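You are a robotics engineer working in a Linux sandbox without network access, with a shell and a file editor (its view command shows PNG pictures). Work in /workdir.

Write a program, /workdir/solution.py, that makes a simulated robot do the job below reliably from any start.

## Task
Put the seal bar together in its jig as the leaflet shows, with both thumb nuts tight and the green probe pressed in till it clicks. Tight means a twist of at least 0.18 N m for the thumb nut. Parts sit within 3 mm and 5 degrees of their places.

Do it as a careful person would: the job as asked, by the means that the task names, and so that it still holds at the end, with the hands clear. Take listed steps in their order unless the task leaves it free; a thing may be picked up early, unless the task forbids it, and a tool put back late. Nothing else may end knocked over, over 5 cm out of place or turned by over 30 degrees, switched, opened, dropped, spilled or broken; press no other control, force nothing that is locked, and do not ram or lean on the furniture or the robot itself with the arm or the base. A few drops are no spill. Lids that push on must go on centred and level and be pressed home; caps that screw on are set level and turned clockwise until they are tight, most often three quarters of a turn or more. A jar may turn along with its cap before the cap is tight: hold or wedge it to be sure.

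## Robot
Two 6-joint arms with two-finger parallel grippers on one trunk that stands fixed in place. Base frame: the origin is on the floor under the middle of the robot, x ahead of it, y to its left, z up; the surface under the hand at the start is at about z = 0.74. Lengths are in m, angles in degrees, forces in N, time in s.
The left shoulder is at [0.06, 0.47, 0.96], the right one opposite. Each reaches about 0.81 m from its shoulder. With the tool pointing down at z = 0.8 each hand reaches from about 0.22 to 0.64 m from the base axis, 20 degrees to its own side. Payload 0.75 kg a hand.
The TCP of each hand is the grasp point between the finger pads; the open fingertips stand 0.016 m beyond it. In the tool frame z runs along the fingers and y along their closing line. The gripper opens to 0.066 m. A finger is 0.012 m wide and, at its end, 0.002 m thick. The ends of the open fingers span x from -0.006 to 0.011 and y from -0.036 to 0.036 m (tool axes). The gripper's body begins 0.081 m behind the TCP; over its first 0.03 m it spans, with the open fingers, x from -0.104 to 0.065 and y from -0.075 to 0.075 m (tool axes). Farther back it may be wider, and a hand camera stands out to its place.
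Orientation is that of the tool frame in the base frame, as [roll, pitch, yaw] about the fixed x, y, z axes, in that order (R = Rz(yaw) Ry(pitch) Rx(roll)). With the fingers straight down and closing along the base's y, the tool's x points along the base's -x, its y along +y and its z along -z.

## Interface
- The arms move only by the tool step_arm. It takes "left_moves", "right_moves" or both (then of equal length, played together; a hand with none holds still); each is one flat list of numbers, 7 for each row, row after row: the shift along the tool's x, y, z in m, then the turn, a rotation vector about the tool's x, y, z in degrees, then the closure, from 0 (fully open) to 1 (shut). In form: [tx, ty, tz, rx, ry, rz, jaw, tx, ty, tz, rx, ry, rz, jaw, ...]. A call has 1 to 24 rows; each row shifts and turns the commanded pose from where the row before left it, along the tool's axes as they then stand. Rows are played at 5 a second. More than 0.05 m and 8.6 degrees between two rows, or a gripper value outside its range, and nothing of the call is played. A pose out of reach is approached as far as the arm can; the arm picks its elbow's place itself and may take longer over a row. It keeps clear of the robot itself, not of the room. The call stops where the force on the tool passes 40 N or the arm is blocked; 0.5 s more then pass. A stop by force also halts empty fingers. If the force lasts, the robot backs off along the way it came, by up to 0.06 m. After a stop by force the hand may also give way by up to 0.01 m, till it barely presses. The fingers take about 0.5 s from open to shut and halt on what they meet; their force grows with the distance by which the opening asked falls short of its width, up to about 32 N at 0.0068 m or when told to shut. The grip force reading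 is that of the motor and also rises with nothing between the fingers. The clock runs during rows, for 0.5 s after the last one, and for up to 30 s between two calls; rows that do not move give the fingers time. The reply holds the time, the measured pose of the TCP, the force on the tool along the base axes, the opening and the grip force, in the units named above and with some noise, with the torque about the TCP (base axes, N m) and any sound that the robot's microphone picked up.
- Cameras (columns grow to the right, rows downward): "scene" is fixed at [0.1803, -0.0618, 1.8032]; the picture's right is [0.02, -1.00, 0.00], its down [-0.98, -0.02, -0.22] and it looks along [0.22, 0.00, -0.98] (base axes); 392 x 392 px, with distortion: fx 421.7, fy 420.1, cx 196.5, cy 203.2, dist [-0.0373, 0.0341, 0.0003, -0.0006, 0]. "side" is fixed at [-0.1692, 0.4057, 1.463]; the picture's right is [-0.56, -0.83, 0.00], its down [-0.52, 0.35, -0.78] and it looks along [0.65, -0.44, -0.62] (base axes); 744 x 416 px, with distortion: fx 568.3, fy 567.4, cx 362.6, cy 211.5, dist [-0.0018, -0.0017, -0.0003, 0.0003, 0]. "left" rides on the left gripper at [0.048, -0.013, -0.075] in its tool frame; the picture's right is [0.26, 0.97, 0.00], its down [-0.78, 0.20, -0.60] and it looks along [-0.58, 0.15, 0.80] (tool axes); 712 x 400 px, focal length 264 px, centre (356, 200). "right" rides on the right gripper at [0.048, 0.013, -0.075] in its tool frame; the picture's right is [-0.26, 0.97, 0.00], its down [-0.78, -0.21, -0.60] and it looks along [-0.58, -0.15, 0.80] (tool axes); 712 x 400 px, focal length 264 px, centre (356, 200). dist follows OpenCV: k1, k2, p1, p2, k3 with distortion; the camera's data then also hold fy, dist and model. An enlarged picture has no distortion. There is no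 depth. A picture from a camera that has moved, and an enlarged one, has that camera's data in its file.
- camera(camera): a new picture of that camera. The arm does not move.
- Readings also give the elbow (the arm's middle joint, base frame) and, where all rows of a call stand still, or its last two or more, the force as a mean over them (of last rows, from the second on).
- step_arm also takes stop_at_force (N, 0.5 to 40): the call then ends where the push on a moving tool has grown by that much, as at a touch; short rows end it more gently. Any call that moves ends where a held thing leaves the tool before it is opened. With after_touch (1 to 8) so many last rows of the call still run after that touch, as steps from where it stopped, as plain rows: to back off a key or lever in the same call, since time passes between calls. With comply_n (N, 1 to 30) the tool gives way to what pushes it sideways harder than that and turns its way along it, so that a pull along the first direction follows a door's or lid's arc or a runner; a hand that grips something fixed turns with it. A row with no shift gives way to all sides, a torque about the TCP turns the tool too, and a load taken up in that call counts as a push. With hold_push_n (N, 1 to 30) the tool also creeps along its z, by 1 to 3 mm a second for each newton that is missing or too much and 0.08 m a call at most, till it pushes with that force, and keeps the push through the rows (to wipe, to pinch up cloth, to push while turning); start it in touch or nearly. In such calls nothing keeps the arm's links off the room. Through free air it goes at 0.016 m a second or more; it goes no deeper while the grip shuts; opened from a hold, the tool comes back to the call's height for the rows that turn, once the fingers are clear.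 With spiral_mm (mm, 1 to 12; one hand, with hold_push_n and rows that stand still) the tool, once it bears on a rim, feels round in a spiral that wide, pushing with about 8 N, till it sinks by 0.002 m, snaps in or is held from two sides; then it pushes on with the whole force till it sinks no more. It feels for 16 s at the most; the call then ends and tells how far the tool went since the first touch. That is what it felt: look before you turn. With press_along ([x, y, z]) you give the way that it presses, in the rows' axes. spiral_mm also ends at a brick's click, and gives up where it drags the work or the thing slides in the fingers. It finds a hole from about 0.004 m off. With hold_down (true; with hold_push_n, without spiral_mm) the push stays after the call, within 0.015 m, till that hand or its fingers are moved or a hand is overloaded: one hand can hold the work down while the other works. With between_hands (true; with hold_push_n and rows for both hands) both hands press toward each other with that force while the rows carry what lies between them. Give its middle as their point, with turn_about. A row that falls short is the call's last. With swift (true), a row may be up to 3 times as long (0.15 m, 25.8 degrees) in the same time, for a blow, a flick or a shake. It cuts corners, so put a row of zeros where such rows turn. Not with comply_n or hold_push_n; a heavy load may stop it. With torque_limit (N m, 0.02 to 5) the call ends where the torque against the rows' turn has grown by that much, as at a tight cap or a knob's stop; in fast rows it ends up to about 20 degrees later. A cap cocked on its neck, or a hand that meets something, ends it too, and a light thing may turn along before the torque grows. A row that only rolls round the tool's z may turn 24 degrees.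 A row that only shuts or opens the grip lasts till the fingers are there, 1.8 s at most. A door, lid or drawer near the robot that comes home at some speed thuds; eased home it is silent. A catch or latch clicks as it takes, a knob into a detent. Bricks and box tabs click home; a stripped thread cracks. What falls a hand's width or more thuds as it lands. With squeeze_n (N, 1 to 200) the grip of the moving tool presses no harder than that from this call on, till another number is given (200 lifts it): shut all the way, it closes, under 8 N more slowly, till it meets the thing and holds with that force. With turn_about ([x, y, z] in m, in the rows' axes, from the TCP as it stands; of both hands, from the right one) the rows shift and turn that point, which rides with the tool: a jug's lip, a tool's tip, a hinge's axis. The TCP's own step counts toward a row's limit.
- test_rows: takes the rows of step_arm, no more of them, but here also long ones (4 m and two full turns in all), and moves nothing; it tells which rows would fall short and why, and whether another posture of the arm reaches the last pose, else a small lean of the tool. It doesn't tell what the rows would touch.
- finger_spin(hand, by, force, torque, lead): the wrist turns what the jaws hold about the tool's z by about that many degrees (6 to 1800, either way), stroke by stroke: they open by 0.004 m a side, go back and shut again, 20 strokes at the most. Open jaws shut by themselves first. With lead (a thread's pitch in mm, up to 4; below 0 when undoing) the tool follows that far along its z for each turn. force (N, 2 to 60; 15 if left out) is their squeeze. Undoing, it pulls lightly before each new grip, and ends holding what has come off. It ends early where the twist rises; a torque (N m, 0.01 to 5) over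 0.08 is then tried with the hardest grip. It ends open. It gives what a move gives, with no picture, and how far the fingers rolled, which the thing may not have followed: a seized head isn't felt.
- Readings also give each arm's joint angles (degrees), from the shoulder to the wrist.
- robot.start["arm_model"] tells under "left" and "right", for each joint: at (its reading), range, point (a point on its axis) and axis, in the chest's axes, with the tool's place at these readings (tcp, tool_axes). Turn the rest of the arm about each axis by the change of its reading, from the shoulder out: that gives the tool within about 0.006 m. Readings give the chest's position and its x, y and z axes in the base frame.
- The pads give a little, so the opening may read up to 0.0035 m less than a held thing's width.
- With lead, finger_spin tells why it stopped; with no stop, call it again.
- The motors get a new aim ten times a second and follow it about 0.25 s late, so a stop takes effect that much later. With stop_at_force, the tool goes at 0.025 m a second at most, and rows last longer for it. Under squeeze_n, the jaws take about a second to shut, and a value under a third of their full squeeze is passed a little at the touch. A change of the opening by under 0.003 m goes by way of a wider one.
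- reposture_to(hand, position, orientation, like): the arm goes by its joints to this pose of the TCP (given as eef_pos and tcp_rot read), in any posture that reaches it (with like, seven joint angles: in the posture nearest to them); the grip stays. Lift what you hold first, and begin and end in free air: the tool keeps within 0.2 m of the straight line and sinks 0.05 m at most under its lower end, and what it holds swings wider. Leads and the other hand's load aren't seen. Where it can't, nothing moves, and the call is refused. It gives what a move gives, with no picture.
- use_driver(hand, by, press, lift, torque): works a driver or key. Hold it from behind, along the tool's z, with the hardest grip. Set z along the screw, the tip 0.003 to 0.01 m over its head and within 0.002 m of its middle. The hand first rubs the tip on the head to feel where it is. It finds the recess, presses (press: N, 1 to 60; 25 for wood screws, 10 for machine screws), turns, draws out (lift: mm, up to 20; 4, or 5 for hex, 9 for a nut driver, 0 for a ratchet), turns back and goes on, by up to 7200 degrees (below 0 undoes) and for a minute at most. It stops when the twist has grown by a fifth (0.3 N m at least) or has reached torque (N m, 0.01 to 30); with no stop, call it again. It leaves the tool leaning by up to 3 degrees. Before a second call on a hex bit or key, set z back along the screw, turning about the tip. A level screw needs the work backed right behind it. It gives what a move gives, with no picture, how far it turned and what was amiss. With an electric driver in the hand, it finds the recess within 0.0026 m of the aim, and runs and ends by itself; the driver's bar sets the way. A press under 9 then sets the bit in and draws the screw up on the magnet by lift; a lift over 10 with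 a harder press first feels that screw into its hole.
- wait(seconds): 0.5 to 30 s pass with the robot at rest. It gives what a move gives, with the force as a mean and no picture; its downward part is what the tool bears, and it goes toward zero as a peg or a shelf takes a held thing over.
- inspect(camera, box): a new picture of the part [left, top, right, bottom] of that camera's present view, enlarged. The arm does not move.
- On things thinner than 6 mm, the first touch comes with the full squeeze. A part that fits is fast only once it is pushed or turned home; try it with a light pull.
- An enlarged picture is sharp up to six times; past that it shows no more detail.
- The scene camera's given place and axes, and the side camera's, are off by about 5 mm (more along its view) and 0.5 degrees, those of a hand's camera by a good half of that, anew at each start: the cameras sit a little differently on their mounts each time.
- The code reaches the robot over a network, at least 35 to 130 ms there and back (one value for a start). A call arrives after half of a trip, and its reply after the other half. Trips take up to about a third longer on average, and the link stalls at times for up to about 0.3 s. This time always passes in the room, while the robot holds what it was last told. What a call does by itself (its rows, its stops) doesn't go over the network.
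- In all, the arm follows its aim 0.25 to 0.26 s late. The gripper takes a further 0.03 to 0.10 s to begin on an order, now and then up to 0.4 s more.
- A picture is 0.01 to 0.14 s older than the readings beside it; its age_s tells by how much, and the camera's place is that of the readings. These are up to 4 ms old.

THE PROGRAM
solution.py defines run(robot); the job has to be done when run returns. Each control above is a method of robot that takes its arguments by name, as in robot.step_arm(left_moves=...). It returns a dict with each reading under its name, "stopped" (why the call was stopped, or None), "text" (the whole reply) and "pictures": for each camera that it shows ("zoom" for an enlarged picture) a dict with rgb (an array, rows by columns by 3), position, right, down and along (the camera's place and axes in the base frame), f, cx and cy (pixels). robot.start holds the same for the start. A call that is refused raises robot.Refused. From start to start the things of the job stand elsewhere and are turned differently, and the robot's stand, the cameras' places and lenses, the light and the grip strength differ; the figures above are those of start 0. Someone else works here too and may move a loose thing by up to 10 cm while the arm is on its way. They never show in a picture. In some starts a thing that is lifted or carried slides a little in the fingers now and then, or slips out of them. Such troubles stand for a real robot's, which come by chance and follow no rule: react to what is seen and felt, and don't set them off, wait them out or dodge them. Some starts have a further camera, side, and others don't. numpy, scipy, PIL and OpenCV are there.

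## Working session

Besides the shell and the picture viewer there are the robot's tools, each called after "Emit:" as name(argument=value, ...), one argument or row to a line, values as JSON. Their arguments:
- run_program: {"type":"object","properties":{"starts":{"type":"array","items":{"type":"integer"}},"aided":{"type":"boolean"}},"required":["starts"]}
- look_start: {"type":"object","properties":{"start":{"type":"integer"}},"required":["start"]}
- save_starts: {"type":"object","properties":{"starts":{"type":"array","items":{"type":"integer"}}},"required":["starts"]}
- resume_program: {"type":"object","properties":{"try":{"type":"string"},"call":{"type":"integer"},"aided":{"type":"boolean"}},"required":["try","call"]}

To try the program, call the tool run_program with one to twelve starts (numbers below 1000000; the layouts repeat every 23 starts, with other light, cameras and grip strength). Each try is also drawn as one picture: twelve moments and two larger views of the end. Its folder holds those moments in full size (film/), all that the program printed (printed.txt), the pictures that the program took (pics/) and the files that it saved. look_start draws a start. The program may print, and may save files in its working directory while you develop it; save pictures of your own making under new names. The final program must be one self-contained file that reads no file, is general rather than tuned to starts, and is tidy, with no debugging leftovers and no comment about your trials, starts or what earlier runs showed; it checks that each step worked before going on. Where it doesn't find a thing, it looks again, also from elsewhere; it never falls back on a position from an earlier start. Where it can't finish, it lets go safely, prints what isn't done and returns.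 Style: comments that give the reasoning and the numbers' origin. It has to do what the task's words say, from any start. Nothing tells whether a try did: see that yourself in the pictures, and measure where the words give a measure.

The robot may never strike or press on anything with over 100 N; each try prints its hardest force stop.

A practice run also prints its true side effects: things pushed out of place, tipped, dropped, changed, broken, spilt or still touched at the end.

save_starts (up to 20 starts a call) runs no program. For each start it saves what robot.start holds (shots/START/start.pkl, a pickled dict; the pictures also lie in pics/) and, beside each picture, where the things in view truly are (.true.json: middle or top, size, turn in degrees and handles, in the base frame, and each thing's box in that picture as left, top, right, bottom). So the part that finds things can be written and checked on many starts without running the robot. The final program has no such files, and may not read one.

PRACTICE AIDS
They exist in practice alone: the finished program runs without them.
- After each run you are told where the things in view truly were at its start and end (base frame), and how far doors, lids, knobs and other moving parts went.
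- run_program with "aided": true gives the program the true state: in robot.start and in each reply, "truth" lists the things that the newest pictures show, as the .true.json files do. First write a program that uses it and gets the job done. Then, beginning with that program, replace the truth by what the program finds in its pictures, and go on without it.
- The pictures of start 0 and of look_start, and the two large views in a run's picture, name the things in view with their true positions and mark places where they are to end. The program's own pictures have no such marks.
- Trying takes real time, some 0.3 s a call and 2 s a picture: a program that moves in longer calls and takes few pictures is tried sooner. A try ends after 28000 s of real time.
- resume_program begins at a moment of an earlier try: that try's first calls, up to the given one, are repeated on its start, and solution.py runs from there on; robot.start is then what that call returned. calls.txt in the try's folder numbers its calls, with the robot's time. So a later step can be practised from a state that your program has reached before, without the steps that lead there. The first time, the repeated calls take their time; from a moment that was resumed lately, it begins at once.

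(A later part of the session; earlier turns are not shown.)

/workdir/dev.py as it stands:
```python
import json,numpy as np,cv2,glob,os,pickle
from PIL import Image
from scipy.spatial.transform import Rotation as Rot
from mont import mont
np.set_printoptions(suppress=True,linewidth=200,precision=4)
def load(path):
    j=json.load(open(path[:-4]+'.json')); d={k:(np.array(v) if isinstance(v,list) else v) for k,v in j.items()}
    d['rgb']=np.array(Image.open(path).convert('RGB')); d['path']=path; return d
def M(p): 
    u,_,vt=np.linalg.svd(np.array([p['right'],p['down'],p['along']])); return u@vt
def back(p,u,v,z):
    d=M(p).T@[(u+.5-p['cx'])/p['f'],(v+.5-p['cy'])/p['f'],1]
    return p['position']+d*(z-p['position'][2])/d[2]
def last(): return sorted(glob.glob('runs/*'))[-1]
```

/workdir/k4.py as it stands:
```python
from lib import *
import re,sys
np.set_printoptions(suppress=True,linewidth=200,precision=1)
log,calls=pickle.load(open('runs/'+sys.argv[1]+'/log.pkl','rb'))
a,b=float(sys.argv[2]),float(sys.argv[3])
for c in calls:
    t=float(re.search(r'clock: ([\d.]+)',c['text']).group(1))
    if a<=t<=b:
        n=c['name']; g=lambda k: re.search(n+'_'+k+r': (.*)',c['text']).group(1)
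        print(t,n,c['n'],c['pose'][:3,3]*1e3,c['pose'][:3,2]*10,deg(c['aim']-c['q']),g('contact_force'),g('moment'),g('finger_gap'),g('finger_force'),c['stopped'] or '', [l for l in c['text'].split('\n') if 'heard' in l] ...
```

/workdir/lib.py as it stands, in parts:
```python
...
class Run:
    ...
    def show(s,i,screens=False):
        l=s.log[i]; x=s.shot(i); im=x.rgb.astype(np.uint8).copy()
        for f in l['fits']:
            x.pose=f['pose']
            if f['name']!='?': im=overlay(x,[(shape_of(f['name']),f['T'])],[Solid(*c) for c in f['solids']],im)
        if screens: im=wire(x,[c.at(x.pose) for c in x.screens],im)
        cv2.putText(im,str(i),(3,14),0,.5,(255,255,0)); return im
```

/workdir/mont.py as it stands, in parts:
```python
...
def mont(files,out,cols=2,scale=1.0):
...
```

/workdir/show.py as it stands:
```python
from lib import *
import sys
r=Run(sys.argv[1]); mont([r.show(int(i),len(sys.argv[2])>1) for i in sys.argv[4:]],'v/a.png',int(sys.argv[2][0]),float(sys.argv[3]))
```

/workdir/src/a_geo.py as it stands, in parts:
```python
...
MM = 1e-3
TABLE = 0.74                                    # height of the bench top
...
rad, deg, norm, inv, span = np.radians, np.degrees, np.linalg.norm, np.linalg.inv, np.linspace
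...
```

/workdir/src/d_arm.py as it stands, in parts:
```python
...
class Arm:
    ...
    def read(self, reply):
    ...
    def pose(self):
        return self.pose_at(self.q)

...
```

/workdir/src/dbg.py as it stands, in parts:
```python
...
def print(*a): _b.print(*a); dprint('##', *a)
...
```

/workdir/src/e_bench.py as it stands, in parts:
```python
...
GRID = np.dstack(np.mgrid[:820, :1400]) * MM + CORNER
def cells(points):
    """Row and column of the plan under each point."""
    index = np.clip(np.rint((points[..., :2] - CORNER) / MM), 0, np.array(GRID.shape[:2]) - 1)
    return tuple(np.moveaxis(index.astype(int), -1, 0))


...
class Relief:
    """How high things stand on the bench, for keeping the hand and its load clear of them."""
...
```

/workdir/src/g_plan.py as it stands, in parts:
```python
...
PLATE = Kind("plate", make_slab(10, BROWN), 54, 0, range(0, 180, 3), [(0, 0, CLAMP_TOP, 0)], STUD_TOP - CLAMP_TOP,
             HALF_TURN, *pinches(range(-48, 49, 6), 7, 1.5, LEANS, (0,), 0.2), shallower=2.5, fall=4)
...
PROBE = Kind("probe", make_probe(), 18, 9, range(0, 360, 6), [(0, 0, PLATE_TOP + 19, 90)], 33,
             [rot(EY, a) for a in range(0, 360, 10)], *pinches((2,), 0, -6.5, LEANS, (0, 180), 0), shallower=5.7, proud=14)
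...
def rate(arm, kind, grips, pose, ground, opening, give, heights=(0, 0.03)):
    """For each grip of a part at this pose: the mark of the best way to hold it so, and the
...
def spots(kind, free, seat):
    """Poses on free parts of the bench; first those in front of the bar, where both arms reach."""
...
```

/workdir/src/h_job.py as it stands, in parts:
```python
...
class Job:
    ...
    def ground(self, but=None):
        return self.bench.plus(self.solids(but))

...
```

```bash
cd /workdir; awk '/CHECKPOINT plate_over 940/,/CHECKPOINT trouble 1148/' runs/022_start19/dbg.txt | grep -v "sink" | cut -c1-200
```

```text
CHECKPOINT plate_over 940 clock 1179.7
   fit BAR [('left', 251)] 61 0.87 moved [ 0.4  0.9 -0.4] [-0.3 -0.2 -0.1] sd [0.1 0.2 0.9 0.2 0.2 0.1]
   fit BAR [('right', 252)] 282 0.5 moved [-0.  -0.1  0.4] [-0.1  0.6 -0.5] sd [0.3 0.3 0.2 0.1 0.1 0.1]
   fit PLATE [('right', 252), ('scene', 253)] 225 0.69 moved [ 0.2  0.1 -0.3] [-0.1 -1.1  0.1] sd [0.1 0.1 0.1 0.1 0.1 0.1]
   before release [ 0.4 -0.3 -0.2 -0.1 -1.2  0.1]
   fit BAR [('left', 254)] 168 0.73 moved [0.1 1.4 0. ] [ 0.  -0.1 -0.1] sd [0.1 0.2 0.2 0.1 0.1 0. ]
   fit BAR [('right', 255)] 286 0.48 moved [-0.4 -0.1  1. ] [ 0.   0.4 -0.5] sd [0.3 0.3 0.2 0.1 0.1 0.1]
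   fit PLATE [('left', 254), ('right', 255), ('scene', 256)] 374 0.66 moved [ 0.6 -0.2 -0.7] [-0.2 -0.8  0.2] sd [0.  0.  0.  0.  0.1 0. ]
SEATED plate [ 0.6 -0.2 -0.7 -0.2 -0.8  0.2] 0.66
CHECKPOINT step6 963 clock 1202.5
   fit RACK [('scene', 257), ('scene', 258), ('scene', 259), ('scene', 260)] 127 0.78 moved [ 2.1 -3.6 -0. ] [-0.   0.  -0.3] sd [0.1 0.1 0.1 0.1 0.1 0.1]
   fit NUT [('scene', 261)] 84 0.69 moved [-3.5 -1.6  0. ] [ 0. -0. -0.] sd [0.1 0.1 0.1 0.1 0.1 3. ]
   fit NUT [('scene', 262)] 77 0.66 moved [-0.5 -1.3 -0. ] [ 0. -0. -0.] sd [0.1 0.1 0.1 0.1 0.1 3. ]
   fit PROBE [('scene', 263)] 151 0.73 moved [-0.9 -1.7 -0. ] [-0.  -0.   0.2] sd [0.1 0.1 0.1 0.1 0.1 0.1]
SURVEY [('nut', [-234.0, -178.0, 0.0]), ('nut', [-15.0, -232.0, -0.0]), ('probe', [-82.0, -164.0, 9.0])]
   fit NUT [('left', 264)] 108 0.85 moved [ 1.  -0.1 -1. ] [ 0.2  0.1 -0. ] sd [0.2 0.3 0.3 0.4 0.3 3. ]
MOVE nut left 35 direct [-64.  56.  63.   3.  30.  -8.] [-0.0023  0.0039  0.0202  1.    ]
   at pick [ 0.7  0.2 -0.7 -0.1  0.1  0.2] -1.8
   gap 0.0265 held [ 6.6708 -0.6506 18.7976]
   fit NUT [('left', 265)] 90 0.85 moved [-0.  -0.6 -1.6] [ 0.4  0.3 -0.3] sd [0.1 0.1 0.2 0.8 0.2 1.3]
   place mark [18.6117] raised 0.0
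   fit NUT [('left', 266)] 73 0.78 moved [-0.4  0.5  0.1] [ 0.  -0.4  0.1] sd [0.1 0.1 0.2 0.9 0.3 1.3]
   fit BAR [('left', 267)] 134 0.71 moved [ 0.9 -0.7 -0.1] [-0.1 -0.1 -0.2] sd [0.1 0.2 0.2 0.2 0.1 0.2]
   fit BAR [('right', 268), ('right', 269)] 380 0.56 moved [ 0.6 -0.2  0.1] [-0.1 -0.1 -0.4] sd [0.2 0.1 0.3 0.1 0.1 0.1]
   fit NUT [('left', 267), ('right', 269), ('scene', 270)] 97 0.67 moved [-1.5  0.8  0.2] [ 0.4  0.  -0. ] sd [0.1 0.2 0.1 0.5 0.3 1.5]
   over [-2.2  1.7 22.7  0.4  0.6  0. ]
   fit BAR [('left', 271)] 145 0.7 moved [ 1.2 -0.2 -0.6] [ 0.1  0.5 -0. ] sd [0.1 0.1 0.2 0.1 0.1 0.2]
   fit BAR [('right', 272), ('right', 273)] 415 0.62 moved [ 0.4 -0.3  0.1] [-0.1  0.1 -0.5] sd [0.2 0.2 0.3 0.1 0.1 0.1]
   fit NUT [('left', 271), ('right', 273), ('scene', 274)] 101 0.78 moved [-0.4 -0.1  0.2] [ 0.4 -0.2 -0. ] sd [0.1 0.2 0.1 0.4 0.3 1.5]
   over [-1.8  0.  17.4  0.3 -0.1  0. ]
CHECKPOINT nut_over 1003 clock 1264.9
   fit BAR [('left', 275)] 147 0.73 moved [ 1.3 -0.3  0. ] [ 0.2  0.4 -0.1] sd [0.1 0.2 0.1 0.1 0.1 0.2]
   fit BAR [('right', 276), ('right', 277)] 385 0.63 moved [ 0.5 -0.6  0.2] [-0.   0.5 -0.4] sd [0.2 0.2 0.3 0.1 0.1 0.1]
   fit NUT [('left', 275), ('right', 277), ('scene', 278)] 91 0.72 moved [-0.4  0.  -0.2] [-0.3  1.   0. ] sd [0.2 0.2 0.1 0.5 0.3 1.5]
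   before release [-0.6  1.   5.9 -0.4  1.   0. ]
   fit BAR [('left', 279)] 71 0.84 moved [ 0.7 -0.6 -0.4] [-0.  -0.1 -0.1] sd [0.3 0.5 0.4 0.2 0.2 0.2]
   fit BAR [('right', 280), ('right', 281)] 347 0.57 moved [ 1.1 -0.3 -0. ] [ 0.1 -0.4 -0.3] sd [0.2 0.2 0.3 0.1 0.1 0.1]
   fit NUT [('right', 281), ('scene', 282)] 125 0.85 moved [ 1.   2.5 -1. ] [ 0.1  0.2 -0. ] sd [0.3 0.5 0.3 0.3 0.3 2. ]
SEATED nut [ 1.   2.5 -1.   0.1  0.2 -0. ] 0.85
   fit BAR [('left', 283)] 72 0.82 moved [ 0.7 -0.6 -0.4] [-0.  -0.1 -0.1] sd [0.3 0.4 0.3 0.2 0.2 0.2]
   fit BAR [('right', 284), ('right', 285)] 345 0.57 moved [ 1.1 -0.3 -0. ] [ 0.1 -0.4 -0.3] sd [0.2 0.2 0.3 0.1 0.1 0.1]
   fit NUT [('right', 285), ('scene', 286)] 130 0.88 moved [ 1.7  1.7 -1.1] [ 0.4 -0.8 -0. ] sd [0.3 0.5 0.3 0.2 0.3 3. ]
## While fitting a nut: it is not on its seat
CHECKPOINT trouble 1036 clock 1291.3
   fit RACK [('scene', 287), ('scene', 288), ('scene', 289), ('scene', 290)] 127 0.78 moved [ 2.1 -3.6 -0. ] [-0.   0.  -0.3] sd [0.1 0.1 0.1 0.1 0.1 0.1]
   fit NUT [('scene', 291)] 77 0.66 moved [-0.5 -1.3 -0. ] [ 0. -0. -0.] sd [0.1 0.1 0.1 0.1 0.1 3. ]
   fit PROBE [('scene', 292)] 153 0.74 moved [-0.9 -1.7 -0. ] [-0.  -0.   0.2] sd [0.1 0.1 0.1 0.1 0.1 0.1]
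SURVEY [('nut', [1.0, 55.0, 59.0]), ('nut', [-15.0, -232.0, -0.0]), ('probe', [-82.0, -164.0, 9.0])]
   fit NUT [('left', 293)] 103 0.82 moved [ 0.7 -3.  -0.6] [-0.1  0.3  0. ] sd [0.2 0.1 0.3 0.4 0.3 3. ]
MOVE nut left 37 direct [-35.  53.  53.   4.  56. -19.] [-0.      0.0028  0.0207  1.    ]
   at pick [ 0.9 -1.1  2.4  0.   0.3  0.1] 0.1
   gap 0.026 held [ 6.2442  0.7443 22.3481]
   fit NUT [('left', 294)] 75 0.79 moved [ 1.2 -0.3 -1.1] [ 0.  -0.  -0.1] sd [0.1 0.1 0.3 0.7 0.4 1.4]
   place mark [18.6869] raised 0.0
   fit NUT [('left', 295)] 71 0.78 moved [-0.3  0.1 -0.1] [ 0.2  0.1 -0. ] sd [0.1 0.1 0.3 0.7 0.4 1.4]
   fit BAR [('left', 296)] 308 0.61 moved [0.6 0.1 0.4] [-0.4  0.2 -0.3] sd [0.1 0.1 0.1 0.1 0.1 0. ]
   fit BAR [('right', 297), ('right', 298)] 644 0.57 moved [0.6 0.  0. ] [ 0.1 -0.1 -0.2] sd [0.1 0.1 0.1 0.  0.1 0. ]
   fit NUT [('left', 296), ('right', 298), ('scene', 299)] 79 0.56 moved [-3.  -0.   1.5] [0.4 1.3 0. ] sd [0.1 0.1 0.1 0.5 0.4 1.5]
   over [-4.   0.4 24.1  0.9  1.2 -0. ]
   fit BAR [('left', 300)] 296 0.61 moved [0.4 0.3 0.3] [-0.4  0.1 -0.3] sd [0.1 0.1 0.2 0.1 0.1 0. ]
   fit BAR [('right', 301), ('right', 302)] 633 0.57 moved [0.6 0.2 0.1] [ 0.1 -0.1 -0.2] sd [0.1 0.1 0.1 0.  0.1 0. ]
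   fit NUT [('left', 300), ('right', 302), ('scene', 303)] 83 0.59 moved [-0.8  0.1  0.4] [-0.1  0.7  0. ] sd [0.1 0.1 0.1 0.4 0.3 1.5]
   over [-1.7  0.5 17.2  0.1  0.9 -0. ]
CHECKPOINT nut_over 1075 clock 1350.0
   CAUGHT 9.575936559849563
   CAUGHT 9.559052630942366
   CAUGHT 9.39291302641676
   CAUGHT 9.625152836394424
   CAUGHT 9.692730103516789
   CAUGHT 9.617670982015936
   CAUGHT 9.629943190136213
   fit NUT [('left', 304)] 73 0.8 moved [-3.2  2.2 -1.3] [ 0.2 -1.3  0.7] sd [0.2 0.2 0.3 0.6 0.4 1.4]
   place mark [-inf] raised 0.09947204549365374
## While fitting a nut: it cannot be set down as it is held
CHECKPOINT trouble 1148 clock 1432.7
```

```bash
cd /workdir; python3 show.py 022_start19 3 0.6 275 277 278 280 281 282 293 294 296 298 299 304
```

```text
(no output)
```

View /workdir/v/a.png

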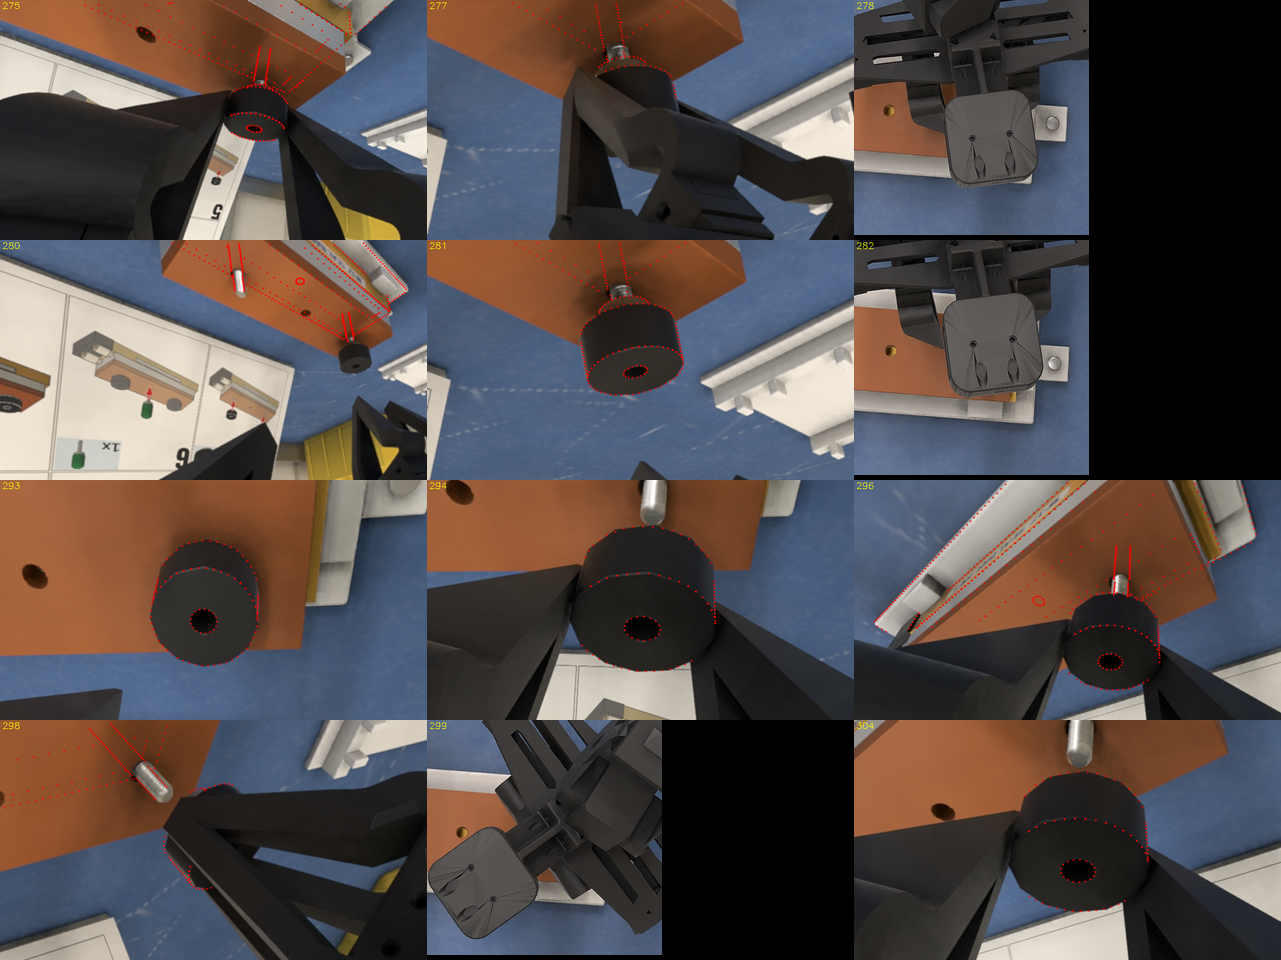

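```bash
cd /workdir; cat > k5.py <<'E'
from lib import *
np.set_printoptions(suppress=True,linewidth=200,precision=1)
r=Run('022_start19')
for i in (265,266,267,271,275,293,294,295,296,300,304):
    l=r.log[i]; P=l['arms']['left'][0]; m=l['arms']['left'][3]
    for f in l['fits']:
        if f['name']=='NUT':
            c=inv(f['pose'])@f['T']; print(i,'in cam',c[:3,3]*1e3,'in tool via mount',(m@c)[:3,3]*1e3,'T0 in cam',(inv(f['pose'])@f['T0'])[:3,3]*1e3)
mont([r.show(i) for i in (300,302,296,298)],'v/a.png',2,1.0)
E
python3 k5.py; python3 k4.py 022_start19 1330 1375
```

```text
265 in cam [  3.9 -23.3  91.5] in tool via mount [ 6.4  0.2 17.1] T0 in cam [  4.5 -24.1  92.9]
266 in cam [  3.7 -23.3  92. ] in tool via mount [ 6.   0.1 17.6] T0 in cam [  3.4 -23.6  91.6]
267 in cam [  4.1 -23.3  91.7] in tool via mount [ 6.3  0.5 17.3] T0 in cam [  2.9 -23.2  92.9]
271 in cam [  4.1 -23.2  92.1] in tool via mount [ 6.1  0.5 17.6] T0 in cam [  4.1 -23.3  92.6]
275 in cam [  4.  -23.2  91.5] in tool via mount [ 6.3  0.4 17. ] T0 in cam [  3.8 -22.8  91.8]
293 in cam [  0.8 -69.1 132.8] in tool via mount [17.4 -5.8 77.6] T0 in cam [  3.7 -69.  131.5]
294 in cam [  4.2 -26.3  94.7] in tool via mount [ 7.   0.3 21.5] T0 in cam [  4.1 -26.   96.3]
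295 in cam [  4.1 -26.3  94.5] in tool via mount [ 7.1  0.2 21.4] T0 in cam [  4.1 -26.6  94.4]
296 in cam [  3.6 -26.2  92.2] in tool via mount [ 8.2 -0.6 19.5] T0 in cam [  5.5 -26.   95. ]
300 in cam [  3.3 -26.2  91.5] in tool via mount [ 8.5 -1.  18.9] T0 in cam [  3.8 -26.1  92.3]
304 in cam [  3.8 -26.5  93.3] in tool via mount [ 7.8 -0.3 20.5] T0 in cam [  2.5 -30.3  92.1]
1331.6 left 7 [583.  112.5 845.6] [ 3.1 -1.1 -9.4] [-0.1 -2.3  0.4 -0.4 -0.5  0.6] [-1.6, 0.5, -4.6] [-0.05, -0.05, 0.05] 0.026 30.9  []
1334.3 left 9 [584.7 112.9 842. ] [ 2.2 -2.6 -9.4] [ 0.1 -1.5  1.3 -0.3 -0.5  0.6] [5.5, -3.2, 0.4] [0.05, 0.09, 0.05] 0.0262 30.9  []
1343.1 right 33 [501.8   0.2 916.1] [ 3.2  6.3 -7.1] [ 0.2  0.3 -0.5  0.3 -0.5  0.2] [-7.3, -6.7, 0.5] [-0.11, 0.05, 0.06] 0.066 0.0  []
1343.9 right 1 [501.5   0.1 916.4] [ 3.2  6.3 -7.1] [ 0.2 -0.6  0.   0.3 -0.5  0.1] [-2.4, -1.5, -1.4] [0.04, -0.06, 0.0] 0.066 0.0  []
1344.8 left 2 [581.6 111.9 839.4] [ 2.2 -2.6 -9.4] [-0.4 -2.3  1.2 -0.3 -0.6  0. ] [12.7, -7.1, -1.2] [0.02, 0.05, -0.07] 0.0262 31.0  []
1345.6 left 1 [580.7 112.7 838.9] [ 2.2 -2.5 -9.4] [-0.2 -1.4  0.9 -0.4 -0.7  0.3] [-2.9, 2.1, -0.4] [-0.06, -0.09, -0.03] 0.0262 31.2  []
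1349.2 left 2 [583.9 112.1 832.4] [ 2.4 -2.6 -9.3] [ 0.2 -0.5  1.4 -0.4 -0.6  0.4] [3.5, -2.5, 2.6] [0.07, 0.03, 0.03] 0.0262 30.9  []
1350.0 left 1 [583.2 113.  831.6] [ 2.4 -2.6 -9.4] [-0.2 -1.5  1.  -0.3 -0.7  0.3] [-2.9, 2.9, -1.7] [-0.1, -0.07, 0.01] 0.0262 31.3  []
1353.7 left 2 [584.6 112.5 830.8] [ 2.6 -2.5 -9.3] [-0.3 -2.4  1.7 -0.7 -1.   0.6] [13.3, -7.9, -3.2] [0.0, 0.06, -0.08] 0.0262 31.0  []
1354.7 left 2 [584.6 112.6 829.1] [ 2.6 -2.6 -9.3] [ 0.2 -0.2  1.1 -0.7 -0.4  0.7] [5.2, -4.2, 7.4] [0.19, 0.25, -0.01] 0.0262 30.9  []
1355.6 left 2 [584.6 112.5 829.2] [ 2.6 -2.6 -9.3] [-0.1  0.2  0.3 -0.6 -0.   0.7] [-10.0, 7.9, 4.4] [0.01, -0.05, 0.02] 0.0262 31.3  []
1356.8 left 3 [584.7 112.3 829.2] [ 2.6 -2.6 -9.3] [-0.1  0.5  0.2 -0.6  0.1  0.6] [-8.9, 7.0, 7.0] [0.16, 0.18, -0.01] 0.0262 30.8  []
1358.0 left 3 [585.9 111.5 829. ] [ 2.5 -2.7 -9.3] [-0.2  0.5  0.9 -0.1 -0.3  0.6] [-6.2, 4.0, 10.6] [0.2, 0.19, 0.03] 0.0262 30.9  []
1358.9 left 2 [583.6 113.5 831.3] [ 2.5 -2.6 -9.3] [-0.5 -2.1  0.8 -0.3 -0.   0.2] [12.2, -8.3, -2.8] [0.0, 0.05, 0.03] 0.0262 30.8  []
1359.9 left 2 [583.4 114.2 828.9] [ 2.5 -2.5 -9.4] [-0.5 -0.4  0.4 -0.6 -0.5  0.4] [-11.0, 7.3, 2.3] [-0.02, -0.01, -0.07] 0.0262 31.1  []
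1360.9 left 2 [585.7 112.  831.8] [ 2.6 -2.6 -9.3] [-0.2 -2.3  0.9 -0.6 -0.4  0.8] [9.1, -6.0, -2.0] [0.01, 0.04, 0.02] 0.0262 30.5  []
1361.8 left 2 [584.7 111.6 832. ] [ 2.5 -2.7 -9.3] [-0.5 -2.3  1.2 -0.2 -0.   0.3] [12.8, -8.1, -2.4] [-0.02, -0.06, 0.07] 0.0262 31.1  []
1362.8 left 2 [583.9 113.7 830.7] [ 2.5 -2.6 -9.3] [-0.2 -1.3  0.8 -0.3 -0.3  0.2] [-1.8, 1.3, -0.8] [-0.07, -0.05, -0.02] 0.0262 31.0  []
1363.8 left 2 [584.5 112.8 831.6] [ 2.5 -2.6 -9.3] [-0.2 -1.3  0.5 -0.6 -0.6  0.3] [-2.5, 3.2, -1.6] [0.11, 0.05, -0.1] 0.0262 31.0  []
1364.9 left 3 [584.8 112.2 829.1] [ 2.6 -2.6 -9.3] [-0.2 -0.3  1.1 -0.5 -0.4  0.8] [-0.1, 1.1, 4.7] [0.1, 0.08, -0.02] 0.0262 30.4  []
1366.1 left 3 [585. 112. 829.] [ 2.6 -2.6 -9.3] [-0.1 -0.1  1.2 -0.6 -0.5  1. ] [-3.2, 1.8, 8.1] [0.07, 0.27, 0.04] 0.0262 31.3  []
1367.1 left 2 [582.5 113.5 829.1] [ 2.4 -2.6 -9.3] [ 0.2 -2.5  1.2 -0.5 -0.6  0.7] [8.2, -6.0, -3.0] [-0.04, -0.08, 0.07] 0.0262 31.5  []
1368.2 left 2 [585.  113.3 833.3] [ 2.6 -2.6 -9.3] [-0.2 -2.1  1.  -0.4 -0.3  0.4] [9.7, -6.9, -2.3] [-0.05, -0.04, 0.0] 0.0262 30.9  []
1369.1 left 2 [584.3 112.4 830.6] [ 2.5 -2.6 -9.3] [-0.2 -0.3  0.3 -0.4  0.1  0.5] [-3.0, 1.7, 1.5] [0.11, 0.11, 0.05] 0.0262 31.0  []
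1370.1 left 2 [583.1 114.  831.5] [ 2.5 -2.6 -9.3] [-0.2 -2.3  0.6 -0.4 -0.6  0.2] [3.8, -2.8, -0.9] [0.03, 0.04, -0.04] 0.0262 31.5  []
1371.1 left 2 [585.2 113.2 833. ] [ 2.6 -2.6 -9.3] [-0.2 -2.2  1.1 -0.7 -0.3  0.3] [13.6, -6.7, -2.0] [0.03, 0.05, -0.04] 0.0262 30.9  []
1372.0 left 2 [583.1 113.  829. ] [ 2.5 -2.6 -9.3] [-0.2 -0.5  0.4 -0.5 -0.3  0.7] [-8.6, 5.3, 1.0] [-0.02, -0.06, 0.05] 0.0262 30.4  []
1373.0 left 2 [583.7 113.2 830.1] [ 2.5 -2.6 -9.3] [-0.2 -2.4  0.4 -0.3 -0.5  0.3] [1.7, -1.3, -4.8] [0.0, 0.05, 0.0] 0.0262 30.8  []
1374.0 left 2 [584.5 113.1 831.7] [ 2.6 -2.6 -9.3] [-0.2 -2.3  0.8 -0.6 -0.3  0.2] [5.4, -2.7, -4.4] [-0.04, -0.06, -0.05] 0.0262 31.0  []
```

View /workdir/v/a.png

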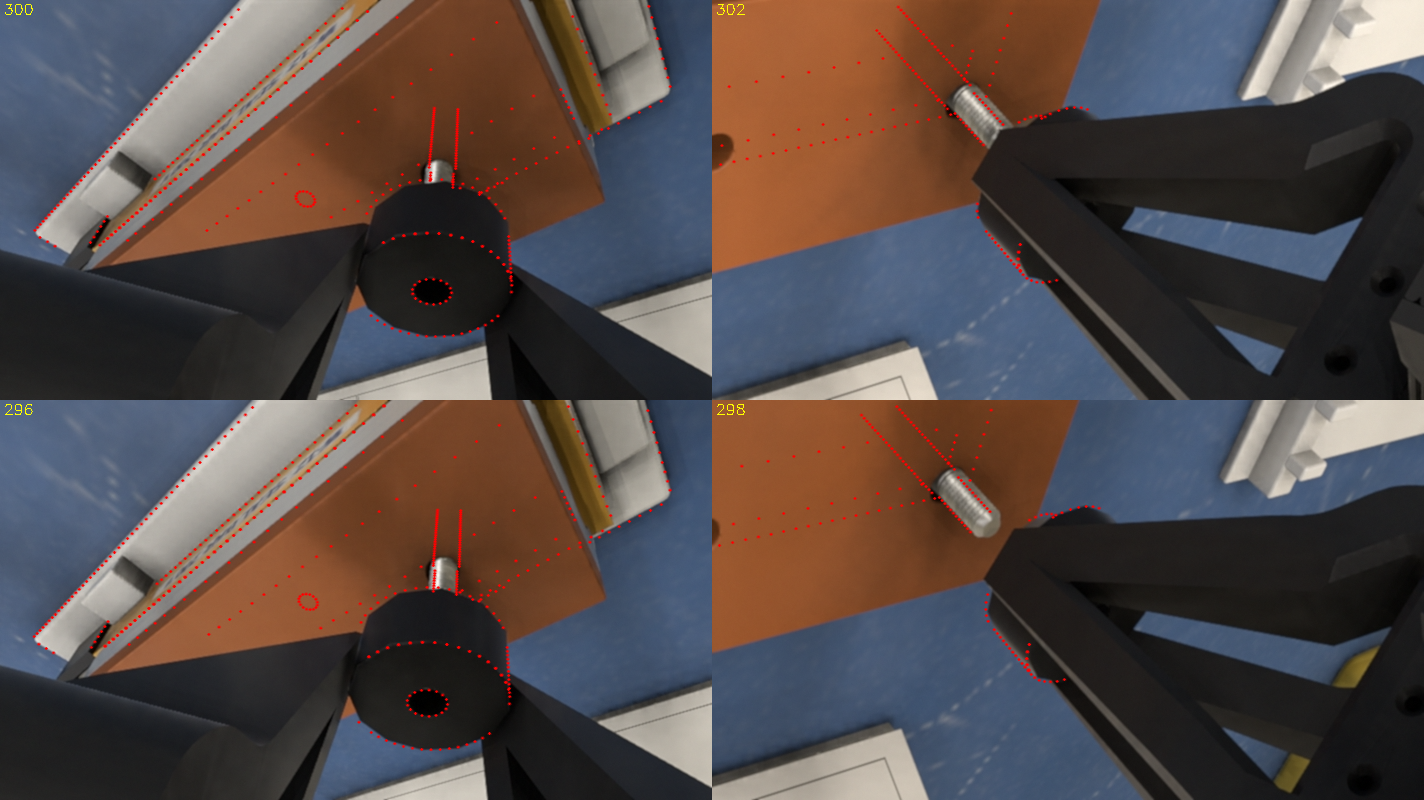

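View /workdir/runs/022_start19/film.png

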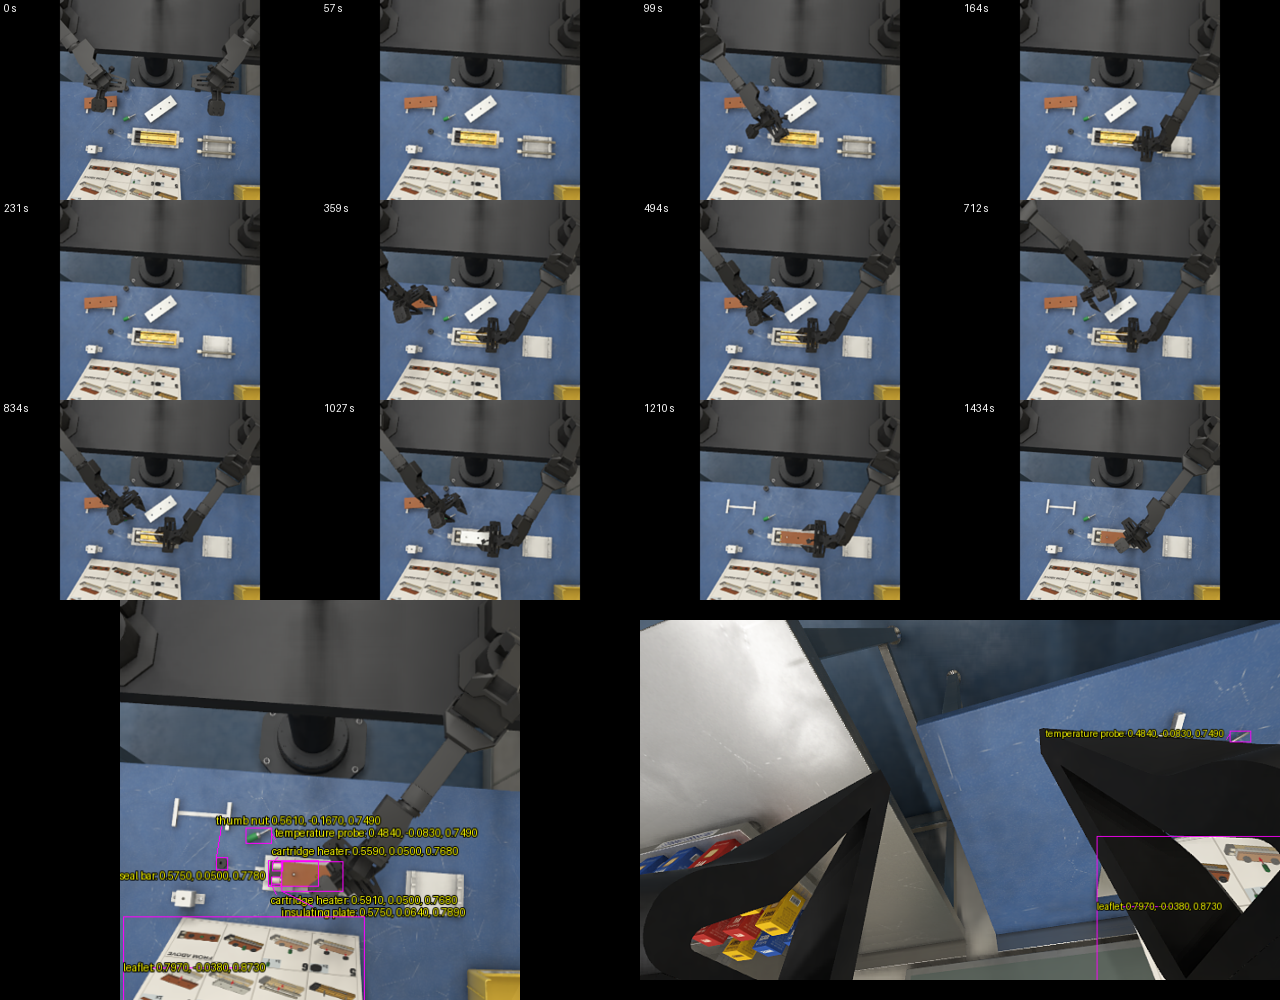

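```bash
cd /workdir; python3 -c "
import json,glob
for f in glob.glob('shots/19/pics/*scene.true.json'):
    for t in json.load(open(f)): print(t)
"; for s in 0 3 6 10 11 19; do echo == $s; grep -h "SEATED\|HOME" runs/022_start$s/dbg.txt; done
```

```text
time_s
things
== 0
SEATED heater [-0.3 -0.9  0.5  0.5  0.   0.1] 0.48
SEATED heater [-0.3 -0.3 -0.1  0.   0.   0.1] 0.68
SEATED clamp [-0.3  0.6 -0.2 -0.4 -0.6 -0.5] 0.82
== 3
SEATED heater [-0.1 -0.5  0.2  0.3  0.  -0.1] 0.63
SEATED heater [-0.1 -0.  -0.5 -0.1  0.  -0.1] 0.71
SEATED clamp [-0.6  0.1  0.1 -0.  -0.6  0.1] 0.82
SEATED plate [-0.6 -0.5 -0.2  0.1 -0.5  0.1] 0.77
SEATED nut [ 0.   1.2 -0.6  1.  -1.3 -0. ] 0.46
HOME nut [-0.1 -0.2  0.2 -0.3  0.4 -0. ] 0.76
SEATED nut [0.  0.1 0.3 0.3 0.4 0. ] 0.55
HOME nut [ 0.6  0.2  0.3  0.5 -0.1  0. ] 0.7
SEATED probe [ 0.5  0.3 -0.4 -0.7  0.4  0. ] 0.7
HOME probe [-0.1 -0.4  0.5  1.4 -0.8  0. ] 0.62
== 6
SEATED heater [-0.2 -0.7  0.1  0.5 -0.   0.6] 0.58
SEATED heater [-0.2  0.1  2.9 -1.5  0.   0.6] 0.59
SEATED heater [ 0.4 -0.3 -0.7  0.   0.   0. ] 0.7
SEATED clamp [ 0.5 -1.  -0.4 -0.1 -1.1 -0.3] 0.7
SEATED plate [ 0.2 -0.9 -0.5  0.1 -0.9  0. ] 0.68
SEATED nut [-0.5  0.4  0.5  0.2  0.1 -0. ] 0.62
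HOME nut [ 0.1  1.1 -0.1  0.1 -0.5 -0. ] 0.67
SEATED nut [ 0.5  0.5  0.2  0.4 -0.3 -0. ] 0.71
HOME nut [-0.1  0.8  0.4  0.2  0.3 -0. ] 0.68
SEATED probe [ 0.3 -0.5 -0.3  0.9  0.1  0. ] 0.61
HOME probe [-0.2  0.2  0.6  1.1 -0.4  0. ] 0.62
== 10
SEATED heater [ 0.3 -0.  -0.6 -0.  -0.  -0.3] 0.71
SEATED heater [-0.4  0.6  2.9 -1.9  0.   0.2] 0.66
SEATED heater [ 0.2 -0.5 -0.3 -0.2 -0.  -0.2] 0.73
SEATED clamp [-0.6  0.4 -0.   0.  -0.2  0.2] 0.81
SEATED plate [-0.1 -0.7 -0.2 -0.  -0.2 -0.4] 0.79
SEATED nut [-0.1  0.2  0.1 -0.2 -0.6  0. ] 0.6
HOME nut [-0.3  0.9  0.1  0.5 -0.  -0. ] 0.57
SEATED nut [-0.4 -0.3 -0.   0.8  0.3  0. ] 0.8
HOME nut [-0.2 -0.1  0.4 -0.4 -0.5 -0. ] 0.59
== 11
SEATED heater [ 0.   0.5  2.9 -1.8  0.   0.2] 0.7
SEATED heater [-0.  -1.1 -0.7 -0.2  0.   0.1] 0.67
SEATED heater [-0.1 -0.2 -0.4 -0.2  0.   0. ] 0.58
SEATED clamp [-0.3 -0.  -0.3 -0.  -0.2  0.1] 0.74
SEATED plate [-0.6  0.4 -0.1 -0.  -0.3  0. ] 0.7
SEATED nut [ 0.  -0.1  0.   0.5  0.6 -0. ] 0.78
HOME nut [ 0.1  0.8 -0.4 -0.5  0.1 -0. ] 0.7
SEATED nut [-0.3  0.1 -0.1  0.6  0.1  0. ] 0.62
== 19
SEATED heater [ 0.2 -0.6 -0.3  0.2 -0.   0.4] 0.73
SEATED heater [ 2.7  0.2  6.1  0.1 -0.  -2.6] 0.69
SEATED heater [-0.2  0.4  0.1 -0.1  0.  -0.1] 0.52
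SEATED clamp [ 0.7 -0.  -0.2 -0.1 -0.5 -0.3] 0.8
SEATED plate [ 0.6 -0.2 -0.7 -0.2 -0.8  0.2] 0.66
SEATED nut [ 1.   2.5 -1.   0.1  0.2 -0. ] 0.85
```

```bash
cd /workdir; cat >> lib.py <<'E'
def cp(path):
    import io,zlib
    class U(pickle.Unpickler):
        def persistent_load(s,k): return None if k=='robot' else np.zeros((*eval(k[3:]),3),np.uint8) if k.startswith('rgb') else globals()[k]
    return U(io.BytesIO(zlib.decompress(open(glob.glob('runs/'+path+'*.bin')[0],'rb').read()))).load()[0]
def dprint(*a): print(*a)
def relief_im(g,c,half=150,scale=3):
    i,j=cells(np.array(c)); h=g.heights[max(0,i-half):i+half,max(0,j-half):j+half]
    im=cv2.applyColorMap(np.clip((h-TABLE)/.06*255,0,255).astype(np.uint8),cv2.COLORMAP_JET)[...,::-1]
    return cv2.resize(np.ascontiguousarray(im[::-1,::-1]),None,fx=scale,fy=scale,interpolation=0)
E
cat > k6.py <<'E'
from lib import *
ims=[]
for name,kind in (('022_start0/cp_trouble_377',PLATE),('022_start10/cp_trouble_918',PROBE)):
    job=cp(name); p=[p for p in job.loose if p.kind is kind][0]; print(p.pose)
    ims.append(relief_im(job.ground(),p.pose[:3,3],110,2.5))
    g=job.ground(p); flat=Relief(np.full(GRID.shape[:2],TABLE,np.float32))
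    for arm in job.arms:
        for gg in (g,flat):
            m,t=rate(arm,kind,kind.grips,p.pose,gg,kind.width+6*MM,kind.shallower); print(arm.name,np.isfinite(m).sum(),m.max())
    print(len(spots(kind,job.free,job.bar@kind.seats[0])))
r=Run('022_start0'); i=max(i for i,l in enumerate(r.log) if any(f['name']=='PLATE' for f in l['fits'])); ims.append(r.show(i))
r=Run('022_start10'); i=max(i for i,l in enumerate(r.log) if any(f['name']=='PROBE' for f in l['fits'])); ims.append(r.show(i))
ims.append(load(sorted(glob.glob('runs/022_start10/pics/*_zoom.png'))[0])['rgb'])
ims+= [r.show(k) for k in range(i-4,i)]
mont(ims,'v/a.png',3,.8)
E
python3 k6.py
```

```text
[[-0.0263 -0.9996 -0.0026  0.4533]
 [ 0.968  -0.0248 -0.2496 -0.4223]
 [ 0.2494 -0.0091  0.9684  0.7444]
 [ 0.      0.      0.      1.    ]]
left 0 -inf
left 0 -inf
right 0 -inf
right 0 -inf
34
[[-0.8458 -0.5335  0.0002  0.6793]
 [ 0.5335 -0.8458  0.0003 -0.2158]
 [ 0.      0.0003  1.      0.749 ]
 [ 0.      0.      0.      1.    ]]
left 0 -inf
left 0 -inf
right 0 -inf
right 22 16.78665458673285
1157
```

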